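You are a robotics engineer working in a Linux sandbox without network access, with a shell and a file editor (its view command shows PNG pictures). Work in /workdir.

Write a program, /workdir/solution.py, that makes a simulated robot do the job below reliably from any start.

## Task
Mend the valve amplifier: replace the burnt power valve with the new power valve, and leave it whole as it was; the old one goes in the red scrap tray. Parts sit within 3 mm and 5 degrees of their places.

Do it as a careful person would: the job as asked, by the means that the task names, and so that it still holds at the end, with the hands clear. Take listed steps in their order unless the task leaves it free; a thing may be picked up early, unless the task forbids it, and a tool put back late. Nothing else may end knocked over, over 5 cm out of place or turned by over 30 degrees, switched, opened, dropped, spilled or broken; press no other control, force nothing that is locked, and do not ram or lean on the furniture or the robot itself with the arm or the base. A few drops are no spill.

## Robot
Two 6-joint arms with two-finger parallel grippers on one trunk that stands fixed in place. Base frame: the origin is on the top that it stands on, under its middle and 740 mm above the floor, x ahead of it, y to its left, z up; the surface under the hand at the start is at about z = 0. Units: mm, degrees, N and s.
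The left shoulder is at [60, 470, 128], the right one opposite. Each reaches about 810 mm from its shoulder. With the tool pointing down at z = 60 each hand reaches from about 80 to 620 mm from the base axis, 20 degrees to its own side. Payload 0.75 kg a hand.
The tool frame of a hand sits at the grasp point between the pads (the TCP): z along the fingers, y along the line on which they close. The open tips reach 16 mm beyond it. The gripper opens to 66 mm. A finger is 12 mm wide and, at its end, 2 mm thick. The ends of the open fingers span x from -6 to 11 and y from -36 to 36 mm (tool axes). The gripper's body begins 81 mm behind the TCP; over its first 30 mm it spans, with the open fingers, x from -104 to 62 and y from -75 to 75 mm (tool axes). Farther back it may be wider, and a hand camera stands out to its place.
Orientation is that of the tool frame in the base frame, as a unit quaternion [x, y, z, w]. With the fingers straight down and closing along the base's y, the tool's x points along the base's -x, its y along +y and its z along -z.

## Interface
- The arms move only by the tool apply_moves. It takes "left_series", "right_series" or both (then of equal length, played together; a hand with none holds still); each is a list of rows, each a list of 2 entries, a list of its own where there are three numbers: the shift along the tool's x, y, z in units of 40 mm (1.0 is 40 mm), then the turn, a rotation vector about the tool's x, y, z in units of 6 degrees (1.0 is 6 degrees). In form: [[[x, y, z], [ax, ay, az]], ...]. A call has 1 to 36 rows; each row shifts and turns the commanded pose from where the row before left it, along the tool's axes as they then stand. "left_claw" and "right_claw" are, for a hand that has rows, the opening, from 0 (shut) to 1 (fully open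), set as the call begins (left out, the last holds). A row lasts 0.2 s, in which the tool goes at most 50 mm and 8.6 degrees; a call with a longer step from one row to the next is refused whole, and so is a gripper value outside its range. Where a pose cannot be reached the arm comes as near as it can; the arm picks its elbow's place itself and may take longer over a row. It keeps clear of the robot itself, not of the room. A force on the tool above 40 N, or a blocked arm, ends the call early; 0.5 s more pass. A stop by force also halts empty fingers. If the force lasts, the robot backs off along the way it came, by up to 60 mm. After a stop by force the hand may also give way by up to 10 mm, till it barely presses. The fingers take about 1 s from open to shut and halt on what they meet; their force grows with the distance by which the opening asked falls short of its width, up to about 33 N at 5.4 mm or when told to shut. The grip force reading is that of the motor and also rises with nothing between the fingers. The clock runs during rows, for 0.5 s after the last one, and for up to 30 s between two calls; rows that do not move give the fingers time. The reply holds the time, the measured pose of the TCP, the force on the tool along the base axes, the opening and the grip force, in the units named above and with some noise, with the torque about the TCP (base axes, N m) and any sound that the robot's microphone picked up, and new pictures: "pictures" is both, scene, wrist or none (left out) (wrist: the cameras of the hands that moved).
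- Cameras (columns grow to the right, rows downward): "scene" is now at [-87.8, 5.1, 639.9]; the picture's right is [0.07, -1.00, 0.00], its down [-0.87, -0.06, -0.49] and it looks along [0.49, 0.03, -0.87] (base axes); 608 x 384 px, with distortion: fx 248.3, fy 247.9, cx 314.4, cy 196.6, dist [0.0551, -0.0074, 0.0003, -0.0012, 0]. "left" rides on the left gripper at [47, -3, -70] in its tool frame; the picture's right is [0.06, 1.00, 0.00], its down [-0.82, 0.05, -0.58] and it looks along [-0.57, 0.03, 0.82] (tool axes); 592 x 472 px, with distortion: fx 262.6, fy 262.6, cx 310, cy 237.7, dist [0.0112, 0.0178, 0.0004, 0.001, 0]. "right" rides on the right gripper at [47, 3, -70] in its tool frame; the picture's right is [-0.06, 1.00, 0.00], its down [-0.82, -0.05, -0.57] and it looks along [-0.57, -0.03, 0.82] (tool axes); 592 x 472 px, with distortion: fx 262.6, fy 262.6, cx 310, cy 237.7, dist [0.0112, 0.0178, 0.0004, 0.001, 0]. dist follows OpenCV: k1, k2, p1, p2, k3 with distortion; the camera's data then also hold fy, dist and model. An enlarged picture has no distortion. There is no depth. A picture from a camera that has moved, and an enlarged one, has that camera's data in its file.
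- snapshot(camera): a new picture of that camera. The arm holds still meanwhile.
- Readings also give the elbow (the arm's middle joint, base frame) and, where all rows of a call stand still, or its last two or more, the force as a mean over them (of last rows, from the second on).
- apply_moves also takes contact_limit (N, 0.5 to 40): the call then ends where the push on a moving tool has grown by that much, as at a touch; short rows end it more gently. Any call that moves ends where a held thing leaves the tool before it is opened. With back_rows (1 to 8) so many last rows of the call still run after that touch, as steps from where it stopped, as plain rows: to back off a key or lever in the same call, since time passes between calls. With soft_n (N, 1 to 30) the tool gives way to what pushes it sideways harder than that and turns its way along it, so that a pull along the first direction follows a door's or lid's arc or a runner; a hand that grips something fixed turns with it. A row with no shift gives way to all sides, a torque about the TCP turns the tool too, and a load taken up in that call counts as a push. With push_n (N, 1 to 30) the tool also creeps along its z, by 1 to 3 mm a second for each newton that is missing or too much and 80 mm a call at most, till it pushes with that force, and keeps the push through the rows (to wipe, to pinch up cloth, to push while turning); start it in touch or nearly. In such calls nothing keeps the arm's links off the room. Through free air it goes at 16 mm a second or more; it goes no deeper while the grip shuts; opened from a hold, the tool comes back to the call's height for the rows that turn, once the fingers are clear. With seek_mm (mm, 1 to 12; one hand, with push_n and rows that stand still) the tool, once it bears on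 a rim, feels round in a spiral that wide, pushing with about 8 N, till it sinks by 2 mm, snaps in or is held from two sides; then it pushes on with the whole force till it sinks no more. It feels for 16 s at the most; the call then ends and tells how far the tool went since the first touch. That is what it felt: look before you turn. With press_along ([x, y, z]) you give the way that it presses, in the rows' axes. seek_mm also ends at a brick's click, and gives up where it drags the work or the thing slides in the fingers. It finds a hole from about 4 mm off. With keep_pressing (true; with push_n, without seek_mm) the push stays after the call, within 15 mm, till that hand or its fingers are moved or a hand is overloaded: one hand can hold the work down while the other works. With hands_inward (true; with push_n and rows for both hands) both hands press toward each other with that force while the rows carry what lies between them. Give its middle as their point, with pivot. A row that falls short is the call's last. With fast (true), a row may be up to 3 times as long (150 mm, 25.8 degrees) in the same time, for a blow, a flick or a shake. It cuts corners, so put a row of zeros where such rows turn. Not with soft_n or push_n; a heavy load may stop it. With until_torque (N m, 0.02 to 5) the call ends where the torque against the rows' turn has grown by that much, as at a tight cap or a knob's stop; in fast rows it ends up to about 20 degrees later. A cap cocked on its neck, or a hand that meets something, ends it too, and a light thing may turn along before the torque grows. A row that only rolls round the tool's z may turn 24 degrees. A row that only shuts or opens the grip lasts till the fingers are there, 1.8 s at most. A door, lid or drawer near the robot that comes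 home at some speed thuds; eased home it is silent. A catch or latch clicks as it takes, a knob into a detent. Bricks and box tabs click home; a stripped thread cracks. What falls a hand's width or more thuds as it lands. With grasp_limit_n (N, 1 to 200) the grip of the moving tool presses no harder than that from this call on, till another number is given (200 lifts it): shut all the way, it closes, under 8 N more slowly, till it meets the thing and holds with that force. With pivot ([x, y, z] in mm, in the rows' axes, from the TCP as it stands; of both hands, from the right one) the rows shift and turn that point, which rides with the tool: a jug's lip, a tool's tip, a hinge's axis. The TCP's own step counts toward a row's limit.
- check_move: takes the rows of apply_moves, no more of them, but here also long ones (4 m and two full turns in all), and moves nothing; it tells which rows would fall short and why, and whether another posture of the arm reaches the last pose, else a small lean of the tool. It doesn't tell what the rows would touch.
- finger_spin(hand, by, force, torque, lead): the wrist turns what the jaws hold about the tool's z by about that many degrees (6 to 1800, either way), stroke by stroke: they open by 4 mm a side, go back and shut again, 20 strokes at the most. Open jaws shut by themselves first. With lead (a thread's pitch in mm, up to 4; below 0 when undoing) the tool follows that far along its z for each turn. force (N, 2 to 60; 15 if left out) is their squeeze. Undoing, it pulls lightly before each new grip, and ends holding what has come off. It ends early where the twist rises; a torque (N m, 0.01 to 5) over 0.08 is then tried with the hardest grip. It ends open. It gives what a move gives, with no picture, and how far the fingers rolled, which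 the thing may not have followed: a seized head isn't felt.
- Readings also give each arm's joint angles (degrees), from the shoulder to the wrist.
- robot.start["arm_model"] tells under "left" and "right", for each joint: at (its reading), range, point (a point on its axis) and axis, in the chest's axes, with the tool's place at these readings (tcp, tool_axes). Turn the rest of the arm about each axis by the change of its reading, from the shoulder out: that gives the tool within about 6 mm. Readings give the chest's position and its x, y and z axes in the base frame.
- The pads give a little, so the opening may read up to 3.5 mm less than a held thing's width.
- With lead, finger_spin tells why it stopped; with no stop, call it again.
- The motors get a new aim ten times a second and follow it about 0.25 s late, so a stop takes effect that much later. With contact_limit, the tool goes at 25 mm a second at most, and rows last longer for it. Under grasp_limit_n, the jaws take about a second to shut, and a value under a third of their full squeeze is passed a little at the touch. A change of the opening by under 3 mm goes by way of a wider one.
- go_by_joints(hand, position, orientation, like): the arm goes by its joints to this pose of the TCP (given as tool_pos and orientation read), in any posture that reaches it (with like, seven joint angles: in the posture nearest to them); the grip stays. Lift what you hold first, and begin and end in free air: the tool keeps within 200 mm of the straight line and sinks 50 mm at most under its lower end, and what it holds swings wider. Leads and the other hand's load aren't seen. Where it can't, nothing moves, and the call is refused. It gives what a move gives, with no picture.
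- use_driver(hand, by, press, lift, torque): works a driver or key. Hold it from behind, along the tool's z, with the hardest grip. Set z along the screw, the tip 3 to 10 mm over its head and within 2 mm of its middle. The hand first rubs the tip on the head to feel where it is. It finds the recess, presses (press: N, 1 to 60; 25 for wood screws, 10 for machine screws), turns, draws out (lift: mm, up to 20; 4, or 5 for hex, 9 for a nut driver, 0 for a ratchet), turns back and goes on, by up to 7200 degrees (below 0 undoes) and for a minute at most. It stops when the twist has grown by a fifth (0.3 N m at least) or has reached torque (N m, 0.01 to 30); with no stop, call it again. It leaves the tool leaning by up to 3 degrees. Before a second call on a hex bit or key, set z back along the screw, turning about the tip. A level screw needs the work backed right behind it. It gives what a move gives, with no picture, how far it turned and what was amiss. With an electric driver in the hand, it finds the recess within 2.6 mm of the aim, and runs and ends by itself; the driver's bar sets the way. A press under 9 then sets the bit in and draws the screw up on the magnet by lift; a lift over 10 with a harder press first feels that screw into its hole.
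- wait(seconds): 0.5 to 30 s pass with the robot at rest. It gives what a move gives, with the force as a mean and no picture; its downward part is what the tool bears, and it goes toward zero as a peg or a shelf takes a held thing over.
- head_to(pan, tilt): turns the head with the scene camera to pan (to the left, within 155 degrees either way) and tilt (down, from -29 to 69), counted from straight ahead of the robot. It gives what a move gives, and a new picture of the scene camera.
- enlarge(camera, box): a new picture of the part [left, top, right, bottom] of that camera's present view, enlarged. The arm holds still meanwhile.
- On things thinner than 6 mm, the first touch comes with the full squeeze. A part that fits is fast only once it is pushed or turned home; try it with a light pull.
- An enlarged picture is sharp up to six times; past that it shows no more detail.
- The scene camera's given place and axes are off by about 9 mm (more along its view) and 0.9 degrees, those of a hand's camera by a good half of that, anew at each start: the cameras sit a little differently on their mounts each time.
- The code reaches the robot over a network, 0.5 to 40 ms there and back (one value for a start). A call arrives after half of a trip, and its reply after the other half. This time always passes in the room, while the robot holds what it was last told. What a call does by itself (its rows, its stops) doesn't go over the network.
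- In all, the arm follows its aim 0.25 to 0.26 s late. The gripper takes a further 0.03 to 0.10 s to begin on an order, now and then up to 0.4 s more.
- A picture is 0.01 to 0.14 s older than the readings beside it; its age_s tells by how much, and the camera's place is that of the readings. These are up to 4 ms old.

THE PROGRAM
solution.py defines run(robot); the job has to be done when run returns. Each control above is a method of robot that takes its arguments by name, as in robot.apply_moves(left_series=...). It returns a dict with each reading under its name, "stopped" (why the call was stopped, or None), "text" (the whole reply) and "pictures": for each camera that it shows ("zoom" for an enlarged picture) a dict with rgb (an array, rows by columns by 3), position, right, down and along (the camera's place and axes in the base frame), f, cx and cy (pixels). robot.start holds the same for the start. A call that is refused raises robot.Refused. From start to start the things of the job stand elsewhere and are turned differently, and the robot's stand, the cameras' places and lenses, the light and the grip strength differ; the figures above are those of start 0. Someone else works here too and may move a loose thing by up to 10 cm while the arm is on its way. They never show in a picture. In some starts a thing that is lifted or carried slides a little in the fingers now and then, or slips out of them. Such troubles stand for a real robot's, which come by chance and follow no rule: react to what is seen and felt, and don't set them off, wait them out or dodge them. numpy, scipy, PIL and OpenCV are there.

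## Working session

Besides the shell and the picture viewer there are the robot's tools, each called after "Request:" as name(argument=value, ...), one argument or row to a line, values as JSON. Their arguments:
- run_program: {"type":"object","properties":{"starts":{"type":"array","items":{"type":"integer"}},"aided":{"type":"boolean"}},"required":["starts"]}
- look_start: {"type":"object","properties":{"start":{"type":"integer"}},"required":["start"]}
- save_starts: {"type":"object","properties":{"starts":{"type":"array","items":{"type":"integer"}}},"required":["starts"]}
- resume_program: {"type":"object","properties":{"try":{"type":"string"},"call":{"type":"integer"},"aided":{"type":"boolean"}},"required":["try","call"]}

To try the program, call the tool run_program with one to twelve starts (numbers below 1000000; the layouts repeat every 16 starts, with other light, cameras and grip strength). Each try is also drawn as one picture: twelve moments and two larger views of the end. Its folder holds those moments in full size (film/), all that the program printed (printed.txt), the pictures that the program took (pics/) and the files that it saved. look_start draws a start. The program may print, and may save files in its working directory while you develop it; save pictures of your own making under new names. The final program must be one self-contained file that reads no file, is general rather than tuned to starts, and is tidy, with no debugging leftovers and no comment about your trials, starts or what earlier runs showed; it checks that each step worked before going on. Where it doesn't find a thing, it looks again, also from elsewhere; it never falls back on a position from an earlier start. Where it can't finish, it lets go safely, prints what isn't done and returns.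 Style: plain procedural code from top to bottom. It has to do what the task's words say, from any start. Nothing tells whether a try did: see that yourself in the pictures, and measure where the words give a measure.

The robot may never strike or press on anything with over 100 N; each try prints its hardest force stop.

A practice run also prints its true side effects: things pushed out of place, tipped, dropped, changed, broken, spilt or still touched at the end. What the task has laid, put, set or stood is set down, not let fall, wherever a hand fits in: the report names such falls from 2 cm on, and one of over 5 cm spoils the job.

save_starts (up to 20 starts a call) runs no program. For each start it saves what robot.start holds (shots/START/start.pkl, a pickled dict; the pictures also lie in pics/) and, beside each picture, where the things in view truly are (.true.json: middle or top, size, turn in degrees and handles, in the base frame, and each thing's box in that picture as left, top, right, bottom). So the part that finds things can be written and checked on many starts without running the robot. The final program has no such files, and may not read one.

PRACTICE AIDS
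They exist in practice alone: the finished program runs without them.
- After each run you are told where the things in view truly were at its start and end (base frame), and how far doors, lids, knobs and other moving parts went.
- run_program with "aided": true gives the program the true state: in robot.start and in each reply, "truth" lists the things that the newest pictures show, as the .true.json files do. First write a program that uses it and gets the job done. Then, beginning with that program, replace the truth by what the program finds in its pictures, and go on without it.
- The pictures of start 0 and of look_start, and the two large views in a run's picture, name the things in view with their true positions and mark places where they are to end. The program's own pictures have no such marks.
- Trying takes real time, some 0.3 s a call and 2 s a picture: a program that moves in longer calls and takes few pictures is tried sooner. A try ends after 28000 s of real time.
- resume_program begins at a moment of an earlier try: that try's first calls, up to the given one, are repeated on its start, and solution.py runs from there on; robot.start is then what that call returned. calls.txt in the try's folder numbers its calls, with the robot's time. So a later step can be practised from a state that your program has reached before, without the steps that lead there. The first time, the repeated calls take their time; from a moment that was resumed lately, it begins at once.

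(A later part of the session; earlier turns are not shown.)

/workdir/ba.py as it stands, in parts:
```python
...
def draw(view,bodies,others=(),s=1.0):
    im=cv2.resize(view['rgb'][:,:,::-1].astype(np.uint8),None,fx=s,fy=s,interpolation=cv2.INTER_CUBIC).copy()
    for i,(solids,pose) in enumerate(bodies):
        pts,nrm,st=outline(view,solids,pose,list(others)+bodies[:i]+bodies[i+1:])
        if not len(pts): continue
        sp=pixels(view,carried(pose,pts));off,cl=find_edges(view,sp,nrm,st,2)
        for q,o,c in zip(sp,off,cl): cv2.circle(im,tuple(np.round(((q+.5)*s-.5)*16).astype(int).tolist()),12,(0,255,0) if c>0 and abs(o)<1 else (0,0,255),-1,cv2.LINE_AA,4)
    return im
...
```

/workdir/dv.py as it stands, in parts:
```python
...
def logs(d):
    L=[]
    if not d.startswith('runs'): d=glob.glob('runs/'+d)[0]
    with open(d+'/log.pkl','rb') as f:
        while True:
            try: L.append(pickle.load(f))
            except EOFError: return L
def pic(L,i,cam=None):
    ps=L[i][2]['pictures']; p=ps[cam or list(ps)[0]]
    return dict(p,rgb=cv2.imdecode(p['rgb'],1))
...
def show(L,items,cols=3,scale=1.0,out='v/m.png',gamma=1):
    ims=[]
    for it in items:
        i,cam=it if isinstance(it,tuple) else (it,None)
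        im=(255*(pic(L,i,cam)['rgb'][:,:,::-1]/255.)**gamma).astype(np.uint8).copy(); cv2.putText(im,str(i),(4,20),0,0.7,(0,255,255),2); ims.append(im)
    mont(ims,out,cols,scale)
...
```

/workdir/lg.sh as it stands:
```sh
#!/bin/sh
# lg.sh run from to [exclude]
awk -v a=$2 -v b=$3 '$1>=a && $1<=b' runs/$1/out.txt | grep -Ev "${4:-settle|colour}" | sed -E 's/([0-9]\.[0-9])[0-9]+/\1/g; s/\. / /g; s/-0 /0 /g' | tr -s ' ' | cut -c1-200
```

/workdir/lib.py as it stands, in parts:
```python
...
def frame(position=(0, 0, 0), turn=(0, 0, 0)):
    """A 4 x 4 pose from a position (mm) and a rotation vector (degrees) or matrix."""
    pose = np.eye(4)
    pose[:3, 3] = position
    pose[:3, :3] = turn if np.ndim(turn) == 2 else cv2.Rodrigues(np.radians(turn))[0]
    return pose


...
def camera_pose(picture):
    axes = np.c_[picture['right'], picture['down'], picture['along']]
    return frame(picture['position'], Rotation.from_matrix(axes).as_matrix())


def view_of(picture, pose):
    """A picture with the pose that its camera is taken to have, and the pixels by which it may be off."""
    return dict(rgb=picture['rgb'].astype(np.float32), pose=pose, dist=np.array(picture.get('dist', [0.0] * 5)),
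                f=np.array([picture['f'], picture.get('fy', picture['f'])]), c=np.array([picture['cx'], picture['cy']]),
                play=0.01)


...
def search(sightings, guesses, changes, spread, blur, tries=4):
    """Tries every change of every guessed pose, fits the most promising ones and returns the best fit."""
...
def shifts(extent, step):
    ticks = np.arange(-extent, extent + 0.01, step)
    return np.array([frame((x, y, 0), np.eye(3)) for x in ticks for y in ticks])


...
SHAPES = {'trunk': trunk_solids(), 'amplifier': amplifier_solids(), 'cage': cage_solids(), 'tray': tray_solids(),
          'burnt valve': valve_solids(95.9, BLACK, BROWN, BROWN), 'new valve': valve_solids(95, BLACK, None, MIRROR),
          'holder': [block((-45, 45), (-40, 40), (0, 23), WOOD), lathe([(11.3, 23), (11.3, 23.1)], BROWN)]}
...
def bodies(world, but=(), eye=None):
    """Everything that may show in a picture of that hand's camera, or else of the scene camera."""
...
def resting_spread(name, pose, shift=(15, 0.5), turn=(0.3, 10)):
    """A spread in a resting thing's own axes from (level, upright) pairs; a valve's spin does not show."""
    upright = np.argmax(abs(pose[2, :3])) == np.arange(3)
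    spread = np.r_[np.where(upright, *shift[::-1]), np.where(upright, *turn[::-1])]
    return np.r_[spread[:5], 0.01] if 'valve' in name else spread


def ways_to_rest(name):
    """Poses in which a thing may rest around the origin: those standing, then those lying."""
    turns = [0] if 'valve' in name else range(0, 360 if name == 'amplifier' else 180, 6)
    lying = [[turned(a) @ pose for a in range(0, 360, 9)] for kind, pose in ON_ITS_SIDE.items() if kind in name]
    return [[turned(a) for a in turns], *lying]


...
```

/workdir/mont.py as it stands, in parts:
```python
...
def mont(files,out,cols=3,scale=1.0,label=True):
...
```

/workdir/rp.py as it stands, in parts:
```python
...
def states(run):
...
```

```bash
cd /workdir && python3 sm.py '014*' 6; grep -n "TROUBLE\|=====" runs/014_start30/out.txt | cut -c1-120; sh lg.sh 014_start26 38 75 'settle|fix|colour'
```

```text
014_19 mnt .95|amp .98|tr 92,92,93,93|ho 100|ne 100,100|bu 75|ca 100|chk .89|hold 1.45x8|slide 7/5|seat .85 1.5|set5 1/12|snap 2
014_21 mnt .93|amp .98|tr 97,98,95,96|ho 100|ne 40,20,100,98|bu 38,81|ca 99|chk .69|hold 1.43x7|slide 15/10|seat .88 1.6|set5 1/11|snap 2
014_22 mnt .95|amp .97|tr 91,90,87,89|ho 100|ne 97,97|bu 44,73|ca 99|chk .93|hold 1.55x6|slide 15/10|seat .89 1.1|set5 1/10|snap 2
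014_24 mnt .99|amp .98|tr 84,88,80,87|ho 100|ne 100,100|bu 86|ca 100|chk .63|hold 1.62x6|slide 2/1|seat .86 1.3|set5 2/10|snap 2
014_26 mnt .88|amp .82|tr 91,90,91,94,94,92|ho 100|ne 42,22,100|bu 46,45,36,56,53,37|ca 42,48,38,42,40,37|chk .97|hold -x0|slide 0/0|seat .36 15.1|set5 0/2|snap 0 54   ! apply_moves stopped in row 12 (right hand): the held thing left the tool; the comma 54 TROUBLE the cage slipped out of the fingers 186 TROUBLE the burnt valve is nowhere to be seen 304 TROUBLE the burnt valve is nowhere to be seen 420 TROUBLE the burnt valve is nowhere to be seen 539 TROUBLE the burnt valve is nowhere to be seen
014_30 mnt .92|amp .98|tr 97,98,95,97|ho 100,100,100,100,100,100|ne 68,63|bu 80|ca |chk .00|hold 1.48x7|slide 2/1|seat .92 1.2|set5 1/6|snap 0 112 TROUBLE the holder is no longer where it was 124 TROUBLE the holder is no longer where it was 136 TROUBLE the holder is no longer where it was 148 TROUBLE the holder is no longer where it was 160 TROUBLE the holder is no longer where it was
014_32 mnt .99|amp .89|tr 93,94,93,95,93|ho 100,100,100,100,100|ne 98,98,54,19,60,42|bu 56|ca |chk .00|hold .67x6|slide 3/6|seat .93 1.4|set5 3/12|snap 0 24 TROUBLE the left hand's camera does not show the amplifier 61   ! apply_moves left the tool [] 61 TROUBLE the cage slipped out of the fingers 106   ! apply_moves left the tool [] 106 TROUBLE the burnt valve slipped out of the fingers 162   ! apply_moves left the tool []
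014_33 mnt .88|amp .97|tr 90,90,72,100,91|ho 95|ne 96,94,93|bu 35,67|ca 100,100,59,77,75|chk .00|hold 1.62x5|slide 2/1|seat .91 1.5|set5 1/10|snap 1 78 TROUBLE the tray is no longer where it was 114 TROUBLE the new valve is no longer where it was 157 TROUBLE the cage is no longer where it was 179   ! apply_moves left the tool [] 179 TROUBLE the cage slipped out of the fingers 187 TROUBLE no hand can reach the cage
1:0 ===== check the hands' cameras 0.5
6:10 ===== find the amplifier 1.4
8:12 ===== check the arms 5.19
26:27 ===== find the loose things 9.21
37:34 ===== take the cage off 26.21
57:59 ===== put the burnt valve in the tray 30.16
92:91 ===== plug in the new valve 39.45
114:112 TROUBLE the holder is no longer where it was
126:124 TROUBLE the holder is no longer where it was
138:136 TROUBLE the holder is no longer where it was
150:148 TROUBLE the holder is no longer where it was
162:160 TROUBLE the holder is no longer where it was
38 spot new valve [0.2] [173.8 -51.5 62 ]
38 spot new valve [0.2] [186.5 -60.7 78.5 ]
39 spot new valve [0.2] [ 154.2 -255.1 22.8]
39 spot new valve [0.4] [ 211.1 -305.5 39.5]
40 close new valve [0.2] [ 216.9 -311.5 39.5] ('T', [194, -315, 46], -157, 0)
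41 spot new valve [0.8] [ 206.3 -307.6 0 ]
42 close new valve [1.] [ 206.3 -307.9 -0.0] ('T', [194, -315, 46], -157, 0)
43 ===== take the cage off 44.4
44 seated cage [1.] [ 0.1 -0.1 -0.1 -0.0 -0.0 0.0] ('T', [245, -26, 118], -167, 0)
44 choose right 12 [0]
46 travel right [255.4 -16.1 225.8] [ 68 27 52 -1 100 57.] [0 0 0] [-1.1 -1.8 -1.7 ]
47 check cage [0.9] [ 0.2 0.1 0.5 0.1 0.1 -0.2 ] ('T', [245, -26, 118], -167, 0)
50 check cage [0.9] [-0.1 -0.0 0.0 -0.0 0.0 0.0] ('T', [245, -26, 118], -167, 0)
52 width 11.8 ('T', [245, -26, 118], -167, 0)
53 ! apply_moves None ['heard: pop']
54 ! apply_moves stopped in row 12 (right hand): the held thing left the tool; the commanded pose is now the measured one ['stopped in row 12 (right hand): the held thing left the tool; the commanded 
54 TROUBLE the cage slipped out of the fingers
58 travel right [ 330 -400 290.] [ 14 -17 96 -1 100 17.] [4 0 0] [-2.0 1.8 2.8]
59 [('T', [249, -46, 123], -167, 15), ('T', [245, -26, 98], -167, 0), ('T', [194, -315, 46], -157, 0), ('T', [127, 244, 15], -101, 0), ('T', [116, -278, 12], -84, 0)]
60 amp again [0.9] [-0.2 -0.0 0.0 -0.0 -0.0 0.0]
61 seated cage [0.3] [0 -1.2 15.0 -1.5 -2.2 0.0] ('T', [249, -46, 123], -167, 15)
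62 spot cage [0.4] [257.3 -26.8 62.0]
62 spot cage [0.2] [286.8 -86.0 90 ]
63 spot cage [0.4] [247.9 -26.4 66.9]
64 close cage [0.4] [248.3 -26.4 66.9] ('T', [249, -46, 123], -167, 15)
64 spot cage [0.3] [266.6 -83.6 95 ]
65 spot cage [0.3] [250.5 -26.1 72 ]
65 spot cage [0.2] [280.7 -86.3 100 ]
66 spot cage [0.5] [300.2 -65.7 0 ]
67 close cage [0.4] [296.0 -67.3 0 ] ('T', [249, -46, 123], -167, 15)
67 spot cage [0.] [278.6 3.7 28 ]
68 spot cage [0.6] [321.6 -54.7 0 ]
69 close cage [0.3] [307.2 -58.9 0 ] ('T', [249, -46, 123], -167, 15)
69 spot cage [0.3] [-139.9 -125.7 28 ]
70 spot cage [0.4] [257.3 -26.8 62.0]
71 close cage [0.4] [252.4 -26.2 62.0] ('T', [249, -46, 123], -167, 15)
71 spot cage [0.2] [286.9 -86 90 ]
72 spot cage [0.4] [247.9 -26.4 66.9]
73 close cage [0.4] [248.2 -26.4 66.9] ('T', [249, -46, 123], -167, 15)
73 spot cage [0.2] [266.0 -89.7 95 ]
74 spot cage [0.3] [250.5 -26.1 71.9]
74 spot cage [0.2] [281.0 -86.3 100 ]
75 spot cage [0.5] [272.9 -72.4 0 ]
```

```bash
cd /workdir && cat dv.py; cat ba.py | head -60; sh lg.sh 014_start26 75 186 'settle|fix|colour|spot' | head -40; cat > t12.py <<'E'
from rp import *
L=logs('014_start26')
ims=[pic(L,61)['rgb'],pic(L,62)['rgb']]
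mont(ims,'v/m.png',2,1.2)
print([t for t in L[61][2]['truth'] if 'cage' in t['name']])
print(L[54][1]); print(L[54][2]['text'])
E
python3 t12.py | cut -c1-1500
```

```text
import json, glob
from kin import *
from mont import mont
from scipy.optimize import least_squares
np.set_printoptions(precision=2,suppress=True,linewidth=200)
def load(fn):
    p=json.load(open(fn[:-4]+'.json')); p={k:(np.array(v) if isinstance(v,list) else v) for k,v in p.items()}
    p['rgb']=cv2.imread(fn)[:,:,::-1].copy(); p['fn']=fn; return p
def camT(p):
    u,s,vt=np.linalg.svd(np.c_[p['right'],p['down'],p['along']]); return T(u@vt,p['position'])
def ex(v): return T(Rot.from_rotvec(v[3:],degrees=True).as_matrix(),v[:3])
def pj(p,C,P):
    Q=(np.atleast_2d(P)-C[:3,3])@C[:3,:3]
    K=np.array([[p['f'],0,p['cx']],[0,p.get('fy',p['f']),p['cy']],[0,0,1]])
    return cv2.projectPoints(Q.astype(float),np.zeros(3),np.zeros(3),K,np.array(p.get('dist',np.zeros(5)),float))[0][:,0]
def bp(p,C,uv,ax,val):
    K=np.array([[p['f'],0,p['cx']],[0,p.get('fy',p['f']),p['cy']],[0,0,1]])
    d=cv2.undistortPoints(np.array(uv,float).reshape(-1,1,2),K,np.array(p.get('dist',np.zeros(5)),float))[:,0]
    d=np.c_[d,np.ones(len(d))]@C[:3,:3].T
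    return C[:3,3]+d*((val-C[ax,3])/d[:,ax])[:,None]
def rect(p,C,ax,val,ur,vr,s=4,grid=10,gamma=0.7):
    a,b=[i for i in range(3) if i!=ax]
    U,V=np.meshgrid(np.arange(ur[0],ur[1],1/s),np.arange(vr[1],vr[0],-1/s))
    P=np.zeros(U.shape+(3,));P[...,a]=U;P[...,b]=V;P[...,ax]=val
    Q=(P-C[:3,3])@C[:3,:3]
    if 'dist' in p: uv=pj(p,C,P.reshape(-1,3)).reshape(U.shape+(2,)).astype(np.float32)
    else: uv=(Q[...,:2]/Q[...,2:]*p['f']+[p['cx'],p['cy']]).astype(np.float32)
    im=cv2.remap(p['rgb'][:,:,::-1],uv[...,0],uv[...,1],cv2.INTER_CUBIC)
    im=(255*(im/255.)**gamma).astype(np.uint8)
    for u in range(int(np.ceil(ur[0]/grid))*grid,int(ur[1]),grid):
        for v in range(int(np.ceil(vr[0]/grid))*grid,int(vr[1]),grid):
            cv2.drawMarker(im,(int((u-ur[0])*s),int((vr[1]-v)*s)),(0,255,0),0,4)
        if u%(2*grid)==0: cv2.putText(im,str(u),(int((u-ur[0])*s)-10,12),0,0.4,(255,0,0),1)
    for v in range(int(np.ceil(vr[0]/grid))*grid,int(vr[1]),grid):
        if v%(2*grid)==0: cv2.putText(im,str(v),(0,int((vr[1]-v)*s)+4),0,0.4,(255,0,0),1)
    return im
def logs(d):
    L=[]
    if not d.startswith('runs'): d=glob.glob('runs/'+d)[0]
    with open(d+'/log.pkl','rb') as f:
        while True:
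            try: L.append(pickle.load(f))
            except EOFError: return L
def pic(L,i,cam=None):
    ps=L[i][2]['pictures']; p=ps[cam or list(ps)[0]]
    return dict(p,rgb=cv2.imdecode(p['rgb'],1))
def state(L,i):
    while 'left_tool_pos' not in L[i][2]: i-=1
    return L[i][2]
def show(L,items,cols=3,scale=1.0,out='v/m.png',gamma=1):
    ims=[]
    for it in items:
        i,cam=it if isinstance(it,tuple) else (it,None)
        im=(255*(pic(L,i,cam)['rgb'][:,:,::-1]/255.)**gamma).astype(np.uint8).copy(); cv2.putText(im,str(i),(4,20),0,0.7,(0,255,255),2); ims.append(im)
    mont(ims,out,cols,scale)
def pics(L): return [(i,c) for i,(n,k,o) in enumerate(L) for c in (o.get('pictures') or {})]
from dv import *
from vis import *
def slopes(view,pose,pts,nrm):
    s0=pixels(view,carried(pose,pts))
    return s0,np.stack([((pixels(view,carried(nudged(pose,d*0.01),pts))-s0)*nrm).sum(1)/0.01 for d in np.eye(6)],1)
def fit1(view,solids,pose,others=(),reaches=(10,7,5,3,2,2),sig=(30,30,30,10,10,10)):
    prior=pose
    for reach in reaches:
        pts,nrm,st=outline(view,solids,pose,others)
        if len(pts)<10: return pose,0
        s0,A=slopes(view,pose,pts,nrm)
        off,cl=find_edges(view,s0,nrm,st,reach)
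        x=np.zeros(6);W=np.diag(1/np.array(sig,float)**2)
        for sc in (1,.7,.5,.3,.25):
            w=cl/(1+((off-A@x)/(reach*sc))**2)**2*.2
            x=np.linalg.solve(A.T@(A*w[:,None])+W,A.T@(w*off)+W@gap(pose,prior))
        pose=nudged(pose,x)
    return pose,np.mean((abs(off-A@x)<1)*(cl>0))
def coarse(view,solids,pose,others=(),deg=7,n=4):
    pts,nrm,st=outline(view,solids,pose,others,9)
    s=view['f'][0]/130
    g=cv2.GaussianBlur(np.log(view['rgb'].mean(2)+20),(0,0),s)
    G=np.dstack(np.gradient(g)[::-1])*s
    C=view['pose'];P=carried(inv(C)@pose,pts);v0=dict(view,pose=np.eye(4))
    g1=np.arange(-deg,deg+.1,.5);cand=np.array(list(itertools.product(g1,g1,np.arange(-deg,deg+.1,1.5))))
    Rs=Rot.from_rotvec(cand,degrees=True).as_matrix()
    sp=pixels(v0,np.einsum('kij,nj->kni',Rs,P))
    sc=np.tanh((sample(G,sp)*nrm).sum(-1)*np.sign(st.sum(1))*8).mean(1)
    out=[];used=[]
    for i in np.argsort(-sc):
        if all(norm((cand[i]-u)*(1,1,.4))>1.3 for u in used):
            used.append(cand[i]);out.append(fit1(view,solids,C@frame(turn=cand[i])@inv(C)@pose,others))
            if len(out)==n: break
    return max(out,key=lambda o:o[1])
def draw(view,bodies,others=(),s=1.0):
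    im=cv2.resize(view['rgb'][:,:,::-1].astype(np.uint8),None,fx=s,fy=s,interpolation=cv2.INTER_CUBIC).copy()
    for i,(solids,pose) in enumerate(bodies):
        pts,nrm,st=outline(view,solids,pose,list(others)+bodies[:i]+bodies[i+1:])
        if not len(pts): continue
        sp=pixels(view,carried(pose,pts));off,cl=find_edges(view,sp,nrm,st,2)
        for q,o,c in zip(sp,off,cl): cv2.circle(im,tuple(np.round(((q+.5)*s-.5)*16).astype(int).tolist()),12,(0,255,0) if c>0 and abs(o)<1 else (0,0,255),-1,cv2.LINE_AA,4)
    return im
def bundle(make,par,free,obs,reaches=(5,4,3,2,2),prior=3.0):
    """obs: list of dict(view,pose,others,key); make(par,key)->solids"""
    par=dict(par)
    for reach in reaches:
        keys=set(o['key'] for o in obs)
        S={k:make(par,k) for k in keys}
        D={k:[[(b['points']-a['points'])/0.01 for a,b in zip(S[k],make(dict(par,**{n:par[n]+0.01}),k))] for n in free] for k in keys}
        As=[];bs=[];cs=[]
        for i,o in enumerate(obs):
            v=o['view'];pts,nrm,st=outline(v,S[o['key']],o['pose'],o.get('others',()),3);tg=outline.tags
            s0,A=slopes(v,o['pose'],pts,nrm);off,cl=find_edges(v,s0,nrm,st,reach)
            Ap=np.zeros((len(pts),len(free)+6*len(obs)));Ap[:,len(free)+6*i:len(free)+6*i+6]=A
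            G=A[:,:3]@o['pose'][:3,:3]
            for si in np.unique(tg[:,0]).astype(int):
                m=tg[:,0]==si;a=tg[m,1].astype(int);b=tg[m,2].astype(int);t=tg[m,3:]
                for j in range(len(free)):
                    d=D[o['key']][j][si];Ap[m,j]=((d[a]*(1-t)+d[b]*t)*G[m]).sum(1)
            As.append(Ap);bs.append(off);cs.append(cl);o['q']=np.mean((abs(off)<1)*(cl>0))
76 close cage [0.3] [290.4 -65.9 0.0] ('T', [249, -46, 123], -167, 15)
77 close cage [0.8] [215.1 -98.3 28 ] ('T', [249, -46, 123], -167, 15)
77 ===== put the burnt valve in the tray 145.2
79 close tray [0.9] [129.8 250.7 -0.0] ('T', [127, 244, 15], -101, 0)
80 seated burnt valve [0.5] [ 0.0 -0.1 -0.4 -0.1 0.1 0 ] ('T', [245, -26, 98], -167, 0)
82 close tray [0.9] [129.8 250.7 -0.0] ('T', [127, 244, 15], -101, 0)
84 close burnt valve [0.4] [249.4 -16.3 58 ] ('T', [245, -26, 98], -167, 0)
85 close burnt valve [0.4] [199.1 -26.1 74.5] ('T', [245, -26, 98], -167, 0)
87 close burnt valve [0.3] [303.4 4.3 62 ] ('T', [245, -26, 98], -167, 0)
88 close burnt valve [0.5] [318.2 -19.4 78.5 ] ('T', [245, -26, 98], -167, 0)
90 close burnt valve [0.5] [ 146.2 -128.2 61.9] ('T', [245, -26, 98], -167, 0)
91 close burnt valve [0.3] [205.4 -72.6 78.5] ('T', [245, -26, 98], -167, 0)
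93 close burnt valve [0.4] [273.4 -32.0 0 ] ('T', [245, -26, 98], -167, 0)
97 close burnt valve [0.3] [ 93.9 283.3 20.4] ('T', [245, -26, 98], -167, 0)
99 close burnt valve [0.4] [247.7 -16.5 57.9] ('T', [245, -26, 98], -167, 0)
100 close burnt valve [0.4] [198.0 -26.2 74.6] ('T', [245, -26, 98], -167, 0)
102 close burnt valve [0.3] [348.7 -8.5 62 ] ('T', [245, -26, 98], -167, 0)
103 close burnt valve [0.5] [318.3 -19.4 78.5 ] ('T', [245, -26, 98], -167, 0)
105 close burnt valve [0.4] [ 149.5 -132.5 62 ] ('T', [245, -26, 98], -167, 0)
106 close burnt valve [0.4] [210.5 -91.8 78.3] ('T', [245, -26, 98], -167, 0)
109 close burnt valve [0.4] [273.4 -32.0 0 ] ('T', [245, -26, 98], -167, 0)
111 close burnt valve [0.4] [360.2 4.7 -0.0] ('T', [245, -26, 98], -167, 0)
113 close burnt valve [0.8] [ 205.8 -307.5 -0.0] ('T', [245, -26, 98], -167, 0)
119 close burnt valve [0.6] [465.1 -89.4 16.6] ('T', [245, -26, 98], -167, 0)
125 close burnt valve [0.8] [ 205.8 -307.5 -0.0] ('T', [245, -26, 98], -167, 0)
127 close burnt valve [0.2] [ 419.4 -367.0 -0.0] ('T', [245, -26, 98], -167, 0)
128 close burnt valve [0.2] [ 403.5 -394.5 16.5] ('T', [245, -26, 98], -167, 0)
132 close burnt valve [0.3] [ -19.6 -437.8 16.2] ('T', [245, -26, 98], -167, 0)
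134 close burnt valve [0.2] [ 504.4 -311.4 -0.0] ('T', [245, -26, 98], -167, 0)
135 close burnt valve [0.3] [ 587.4 -372.8 16.3] ('T', [245, -26, 98], -167, 0)
137 close burnt valve [0.3] [-33.0 446.5 16.4] ('T', [245, -26, 98], -167, 0)
139 travel left [300 560 290.] [-17 -19 98 -2 102 -20.] [0 0 0] [-2.1 -0.8 0.7]
140 travel right [ 300 -560 290.] [-23 -20 99 -1 101 -20.] [0 0 0] [0.3 0.4 2.0]
142 close burnt valve [0.9] [ 206.2 -308.7 0 ] ('T', [245, -26, 98], -167, 0)
145 close burnt valve [0.3] [ 85.2 273 20.4] ('T', [245, -26, 98], -167, 0)
147 close burnt valve [0.3] [263.5 -20.1 58 ] ('T', [245, -26, 98], -167, 0)
148 close burnt valve [0.4] [296.2 -3.8 74.5] ('T', [245, -26, 98], -167, 0)
150 close burnt valve [0.3] [349.7 -9.4 62 ] ('T', [245, -26, 98], -167, 0)
151 close burnt valve [0.4] [332.4 -15.1 78.4] ('T', [245, -26, 98], -167, 0)
153 close burnt valve [0.4] [ 140.6 -131.9 62 ] ('T', [245, -26, 98], -167, 0)
[{'name': 'black valve cage', 'centre': [249.0, -46.0, 123.0], 'size': [190.0, 56.0, 112.0], 'yaw': -167.0, 'tilt': 15, 'foot_top_z': [62.0, 185.0]}]
{'right_series': [[[-0.009148253744054813, 0.023007295420824293, -0.05614810554417815], [0.12820434386249702, 0.08316686333463814, 0.0023156227575607973]], [[0.015367727303036104, 0.010878724003716655, -0.22995439450782343], [-0.009726081769079045, -0.00334089915227865, 0.005149479923841408]], [[0.015482276110564186, 0.010957543975337814, -0.22964563598947052], [-0.009680972861679684, -0.00309336494385111, -0.010715441982826701]], [[0.008564773977147411, 0.006585306419252035, -0.22919745152329724], [-0.009456896302503317, -0.002919165334493877, -0.004035394939155419]], [[-0.00017379485878095126, 0.0010278598354425128, -0.22867931663898347], [-0.009175405583909875, -0.00274478884723443, 0.004400692530894854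]], [[1.0253562970063967e-05, 0.0010895016297137517, -0.22822562146843312], [-0.00907224679799718, -0.0023965770497712626, 0.0046147747356119284]], [[0.00026241857311575244, 0.0011124474332287805, -0.22767299490943813], [-0.008943783717886967, -0.0019634103288938384, 0.004896366094363785]], [[0.0006282819961107577, 0.0010663274331907501, -0.22695675755040695], [-0.008773326386951033, -0.001388452160148718, 0.005294006851768862]], [[0.0012150330967841683, 0.000878072710012745, -0.22592458381868852], [-0.008521980333864839, -0.0005381280340867989, 0.005923489580513652]], [[0.0, 0.0, 0.0], [1.4424939513986895e-17, -1.0243222283574723e-17, 3.1755880522538265e-17]], [[0.0, 0.0, 0.0], [1.4424939513986895e-17, -1.0243222283574723e-17, 3.1755880522538265e-17]], [[0.0, 0.0, 0.0], [1.
time_s: 138.5
left_tool_pos: [327.1, 392.9, 288.5]
left_orientation: [0.018, 0.999, 0.026, -0.003]
left_contact_force: [-0.1, -0.3, 0.1]
left_moment: [-0.01, 0.0, 0.04]
left_gripper_width: 65.9
left_grasp_force: 0.1
left_joint angles: [18.1, -13.6, 0.0, 93.2, -2.8, 101.7, 15.5]
left_elbow: [50.4, 473.5, 436.3]
right_tool_pos: [249.0, -23.8, 273.0]
right_orientation: [-0.084, 0.996, -0.003, 0.006]
right_contact_force: [-1.2, -4.4, -2.1]
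right_moment: [0.04, -0.06, -0.01]
right_gripper_width: 0.1
right_grasp_force: 25.5
right_joint angles: [67.3, 32.5, 0.0, 33.2, -0.8, 114.3, 57.4]
right_elbow: [141.5, -275.5, 347.6]
right joints allow a turn about the tool's z of: [110.0, -230.0]
chest position: [-0.1, -0.1, 127.9]
chest axes: [[1.0, 0.0, 0.0], [0.0, 1.0, 0.0], [0.0, 0.0, 1.0]]
head pan, tilt: [0.1, 65.0]
stopped in row 12 (right hand): the held thing left the tool; the commanded pose is now the measured one
```

View /workdir/v/m.png

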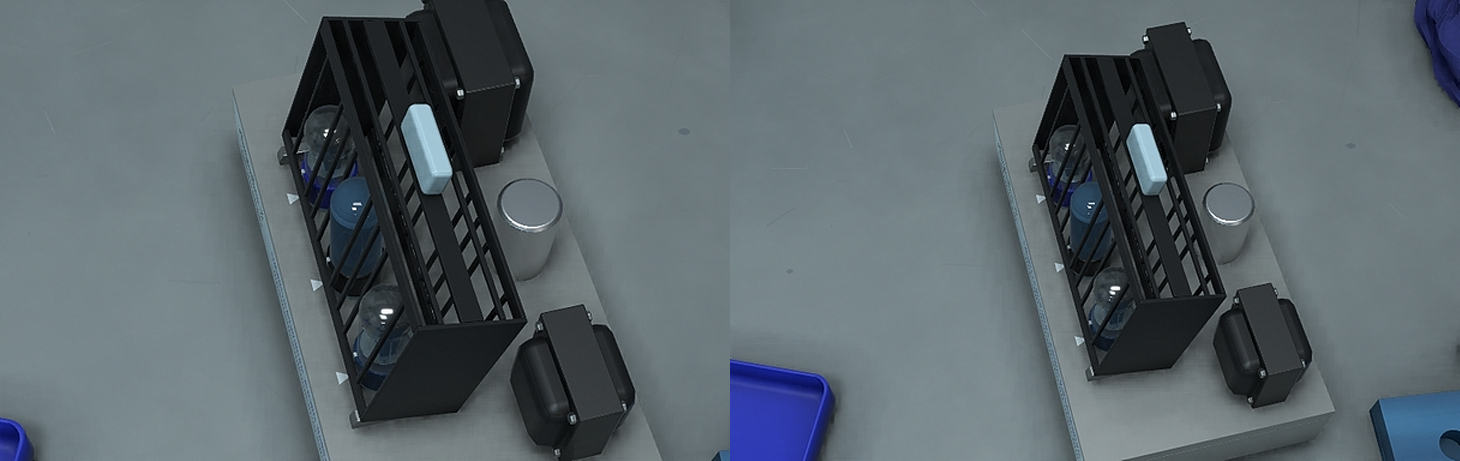

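```bash
cd /workdir && sh lg.sh 014_start30 91 113 'settle|fix|colour|spot'; sh lg.sh 014_start32 12 26 'settle|colour|spot'; sh lg.sh 014_start32 160 200 'settle|fix|colour|spot' | head -30; grep -h "check holder" runs/01[0-3]*/out.txt | cut -c1-100; cat > t12.py <<'E'
from rp import *
L=logs('014_start30')
show(L,[111,112],2)
E
python3 t12.py
```

```text
91 close burnt valve [0.8] [218.4 215.3 20.4] ('T', [212, 256, 19], -175, 92)
91 ===== plug in the new valve 39.4
93 close new valve [0.6] [ 91.0 -252.8 16.4] ('T', [33, -255, 15], -95, 92)
95 close holder [1.] [ 157.7 -253.6 -0.1] ('T', [145, -260, 12], -85, 0)
95 choose right 12 [0]
98 travel right [ 19.2 -248.5 61.3 ] [127 1 133 -29 75 -38.] [0 0 0] [-2.6 -2.0 0.2]
99 check new valve [0.7] [-1.6 3.3 -0.6 -0.0 -0.0 1.9 ] ('T', [33, -255, 15], -95, 92)
103 check new valve [0.7] [-0.1 0.3 -0.1 -0.0 0 0.1] ('T', [33, -255, 15], -95, 92)
106 width 27.0 ('T', [33, -255, 15], -95, 92)
109 travel right [ 164.6 -253.0 135.3] [ 42 7 117 29 103 -153.] [0 6 0] [ 0.1 -0.2 -1.7]
111 hold new valve [0.9 0.7 ] -0.0 [ 0.2 0.0 -0.0 -0.3 0.3 0.4] [ 157.4 -254.3 62.0] 0.9 ('T', [149, -260, 109], -29, 1)
112 check holder [0.0] [-12.1 -1.9 0.0 0 0 -0.2] ('T', [145, -260, 12], -85, 0)
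112 TROUBLE the holder is no longer where it was
12 amp [0.9] [213.2 14.2 0.4 -1.1 0.2 -70 ] [213.4 14.2 0 0 0 -70 ] ('T', [237, 24, 67], -70, 0)
12 ===== check the arms 5.4
13 travel left [169.4 93.7 260 ] [74 7 75 0 98 -0.] [0 0 0] [-1.1 -1.4 2 ]
14 fix [0.5] [-3.3 0.4 0.8 -4.1 10.7 1.8] [0.9 0.5]
15 travel left [189.0 26.5 260 ] [ 74 10 72 0 83 -70.] [0 0 0] [ 2.9 -1.3 -1.4]
16 fix [0.4] [-20.1 6.8 -5.0 -1.9 7.1 1.3 ] [1.6 1.4]
17 travel left [189.0 26.5 260 ] [74 10 72 0 83 70.] [0 0 0] [-1.9 1.0 1.0]
18 fix [0.3] [ 6 -2.3 -0.8 -4.5 11.9 1.7] [0.7 0.7]
19 travel left [177.8 64.9 260 ] [74 6 77 0 87 35.] [0 0 0] [ 2.0 -0.0 1.3]
20 fix [0.4] [ 4.3 -4.1 8.2 -2.4 10.1 1.9] [0.6 0.6 ]
21 travel left [177.8 64.9 260 ] [ 74 6 77 0 87 -35.] [0 0 0] [-1.0 -0.0 -1.0]
22 fix [0.7] [-22.7 -3.1 -1.5 -2.9 4.8 1.9] [0.5 0.4]
23 travel left [330 400 290.] [ 14 -12 92 -5 102 12.] [0 0 0] [-0.9 1.8 2.3 ]
24 travel right [ 330 -400 290.] [ 15 -14 93 0 101 14.] [0 0 0] [-1.4 -0.3 1.6]
24 [ 0.1 -0.0 -0.0 4.8 -1.2 2.6 -9.4 2.1 -0.1 0 -0.0 0.0 0.0 -0.0 -0.0]
24 TROUBLE the left hand's camera does not show the amplifier
160 width 27.5 ('T', [210, -301, 46], 166, 2)
161 INJECTED DROP
162 ! apply_moves left the tool []
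162 TROUBLE the new valve slipped out of the fingers
166 travel right [ 330 -400 290.] [ 16 -8 88 -1 103 18.] [0 0 0] [ 0.0 -0.9 -0.8]
167 [('T', [430, 223, 56], -54, 0), ('T', [186, 308, 19], -7, 92), ('T', [263, -270, 16], 117, 92), ('T', [210, 296, 15], -90, 0), ('T', [178, -212, 12], -97, 0)]
168 amp again [0.9] [-0.1 -0.0 0 -0.0 0.0 0.0]
170 close new valve [0.5] [ 196.8 -302.5 16.4] ('T', [263, -270, 16], 117, 92)
174 close new valve [0.1] [143 277.5 3.9] ('T', [263, -270, 16], 117, 92)
175 close new valve [0.6] [163.6 344.6 20.4] ('T', [263, -270, 16], 117, 92)
177 close new valve [0.4] [167.1 -1.4 58 ] ('T', [263, -270, 16], 117, 92)
179 close new valve [0.4] [146.1 53.9 61.9] ('T', [263, -270, 16], 117, 92)
180 close new valve [0.3] [144.9 -15.7 78.5] ('T', [263, -270, 16], 117, 92)
182 close new valve [0.4] [180.3 -56.5 62 ] ('T', [263, -270, 16], 117, 92)
185 close new valve [0.3] [ 238.9 -279.6 16.5 ] ('T', [263, -270, 16], 117, 92)
187 close new valve [0.5] [ 196.8 -302.5 16.4] ('T', [263, -270, 16], 117, 92)
189 close holder [1.] [ 152.0 -222.4 -0.0] ('T', [178, -212, 12], -97, 0)
189 choose right 12 [0]
191 travel right [ 260.2 -268.6 61.3] [39 24 98 5 96 12.] [0 0 0] [-0.4 -0.1 -2.6]
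192 check new valve [0.7] [ 2.2 0.9 -0.3 -0.0 0.0 -0.2] ('T', [263, -270, 16], 117, 92)
194 check new valve [0.8] [ 0.0 -0.2 -0.0 -0.0 0.0 -0.0] ('T', [263, -270, 16], 117, 92)
198 width 27.2 ('T', [263, -270, 15], 117, 92)
143 check holder [0.76] [ 0.15 -0.23 -0.11  0.   -0.    0.11] ('T', [146, -260, 12], -85, 0)
115 check holder [0.92] [-3.34  0.37 -0.4   0.02 -0.01  0.53] ('T', [145, -260, 12], -85, 0)
```

```bash
cd /workdir && sh lg.sh 014_start32 0 11 'settle|colour|spot';  sh lg.sh 014_start32 26 44 'settle|colour|spot|travel'; for d in runs/01[234]_*; do grep -E "^[0-9]+ fix" $d/out.txt | head -6 | sed -E 's/^[0-9]+ fix \[([^]]*)\] \[([^]]*)\].*/\1 \2/' | awk '{printf "%.2f/%.0f ", $1, sqrt($5*$5+$6*$6+$7*$7)}'; echo -n "| "; done
```

```text
0 ===== check the hands' cameras 0.5
1 travel left [370 230 290.] [ 38 8 68 0 104 38.] [0 0 0] [-0.8 2.3 -0.8]
2 travel right [ 370 -230 290.] [ 38 8 68 0 104 38.] [0 0 0] [2.7 0.1 0.5]
6 mount [0.9 1 ] [ 3.6 3.0 -5.9 0.1 0.0 -0.1]
10 mount [1 1.] [ 5.0 5.3 -3.3 0.1 0.0 -0.1]
10 ===== find the amplifier 1.3
28 [('T', [195, 9, 118], -70, 0), ('T', [195, 9, 98], -70, 0), ('T', [211, -300, 46], 166, 0), ('T', [210, 296, 15], -90, 0), ('T', [178, -212, 12], -97, 0)]
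29 amp again [0.9] [-0.1 -0.0 -0.0 -0.0 0.0 0.0]
31 fix [0.9] [-5.3 -2.9 2.9 1.0 -1.1 -0.0] [0.5 0.2]
33 fix [0.9] [-1.3 -0.2 0.3 0.5 -0.8 -0.0] [0.3 0.2]
34 [ -0.4 -0.1 -0.1 3.8 -0.3 1.8 -17.2 -5.1 0.4 1.1 -0.1 -0.0 0.2 -0.0 0.0]
36 fix [0.9] [-27.7 -10.5 1.1 2.8 0.6 2.4] [0.3 0.2]
38 fix [0.9] [ 0.3 -0.5 -1.1 -0.1 -0.7 -0.1] [0.3 0.2]
40 fix [0.9] [ 3.3 0.0 -0.1 -0.0 0.0 0.0] [0.4 0.2]
41 [ -0.3 -0.2 -0.1 1.3 -1.8 -2.6 -29.3 -12.5 -0.1 1.2 0 -0.0 -0.1 -0.1 -0.0]
41 ===== find the loose things 12.6
43 close tray [0.9] [186.4 285.4 -0.0] ('T', [210, 296, 15], -90, 0)
0.95/5 0.95/0 0.92/0 0.94/4 0.94/0 0.96/0 | 0.96/3 0.94/1 0.96/1 0.94/1 0.95/1 0.91/1 | 0.96/3 0.94/1 0.96/1 0.96/4 0.95/1 0.96/0 | 0.98/5 0.93/0 0.97/0 0.96/4 0.98/0 0.95/0 | 0.97/4 0.98/0 0.99/0 0.98/3 0.98/0 0.93/0 | 0.97/2 0.93/0 0.95/1 0.91/4 0.92/0 0.90/0 | 0.96/3 0.96/1 0.97/0 0.97/4 0.98/1 0.97/1 | 0.96/2 0.98/1 0.96/0 0.97/4 0.98/1 0.97/0 | 0.97/4 0.98/0 0.95/0 0.97/2 0.93/0 0.97/0 | 0.97/6 0.98/1 0.96/0 0.96/4 0.98/0 0.92/0 | 0.94/2 0.93/1 0.97/0 0.94/1 0.97/1 0.92/1 | 0.96/3 0.96/1 0.96/0 0.99/8 0.98/0 0.95/1 | 0.96/4 0.95/0 0.97/0 0.94/4 0.96/1 0.93/1 | 0.95/4 0.95/1 0.94/1 0.94/1 0.95/0 0.95/0 | 0.97/2 0.97/1 0.99/0 0.98/5 0.98/0 0.93/1 | 0.96/2 0.98/1 0.97/0 0.93/4 0.95/1 0.93/0 | 0.97/4 0.98/1 0.98/0 0.96/2 0.96/1 0.96/0 | 0.53/6 0.96/5 0.97/1 0.98/1 0.98/4 0.97/2 | | 0.97/4 0.97/1 0.95/1 0.96/2 0.96/1 0.92/0 | 0.51/6 0.97/6 0.98/1 0.98/0 0.96/3 0.97/0 | 0.94/2 0.95/0 0.95/0 0.97/9 0.97/0 0.92/0 | | 0.93/4 0.95/1 0.94/0 0.94/3 0.98/0 0.93/1 | 0.97/2 0.97/0 0.97/0 0.92/4 0.96/1 0.93/0 | 0.97/6 0.98/0 0.97/0 0.98/4 0.97/1 0.92/1 | 0.95/2 0.96/1 0.97/1 0.96/2 0.96/1 0.93/1 | 0.52/5 0.99/6 0.98/1 0.99/0 0.97/3 0.97/0 | 0.98/3 0.98/0 0.97/0 0.94/4 0.96/0 0.98/1 | 0.93/4 0.95/0 0.95/0 0.94/3 0.99/0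 0.93/0 | 0.51/12 0.46/8 0.36/13 0.44/11 0.78/6 0.95/2 | 0.96/4 0.95/1 0.95/0 0.94/1 0.95/0 0.95/1 | 
```

View /workdir/v/m.png

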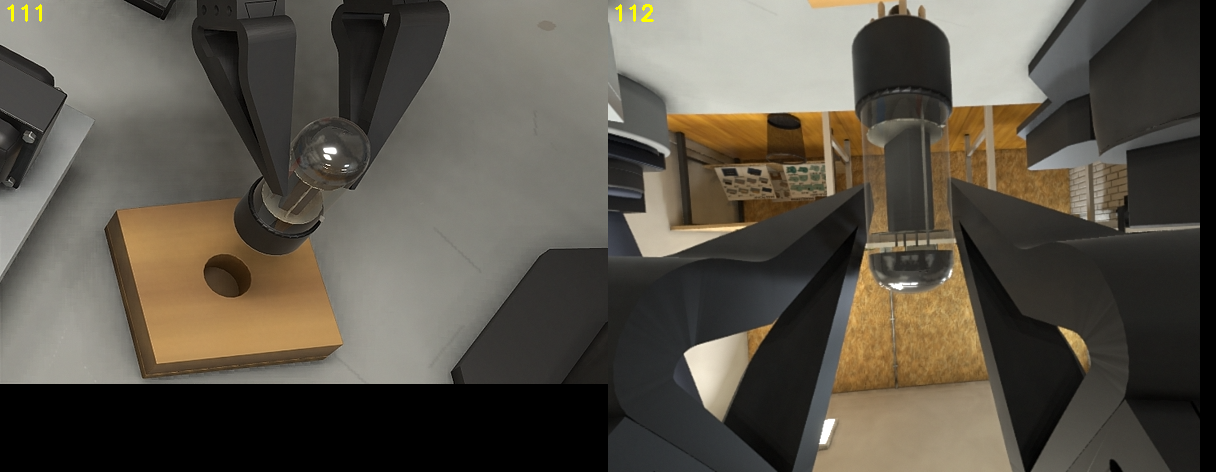

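```bash
cd /workdir && cat > ov.py <<'E'
from rp import *
import lib; from lib import *
import ba
from ba import draw
for n in ('outline','find_edges','pixels'): setattr(ba,n,getattr(lib,n))
lib.note=lambda *a: None
def world_at(run,i):
    return [w for n,j,w,a in states(run) if j<i][-1]
def sview(L,i,w):
    p=pic(L,i); return view_of(p,camera_pose(p)@w['head fault'])
E
cat > t12.py <<'E'
from ov import *
ims=[]
for run,i,name,at in (('014_start32',170,'new valve',(237,-282,0)),('014_start30',93,'new valve',(45,-250,0)),('014_start30',91,'burnt valve',(222,262,4))):
    L=logs(run); w=world_at(run,i); v=sview(L,i,w); o=bodies(w,[name])
    ps=ways_to_rest(name)[1]
    pose,m,_=search([(v,SHAPES[name],o)],[frame(at)@p for p in ps],shifts(15,1.5),resting_spread(name,ps[0]),3); print(m,pose[:3,3])
    ims.append(draw(v,[(SHAPES[name],pose)],o,1.6))
mont(ims,'v/m.png',2,0.8)
E
python3 t12.py
```

```text
[0.68] [ 277.74 -256.73   16.47]
[0.72] [  91.49 -252.08   16.54]
[0.8] [218.55 215.32  20.49]
```

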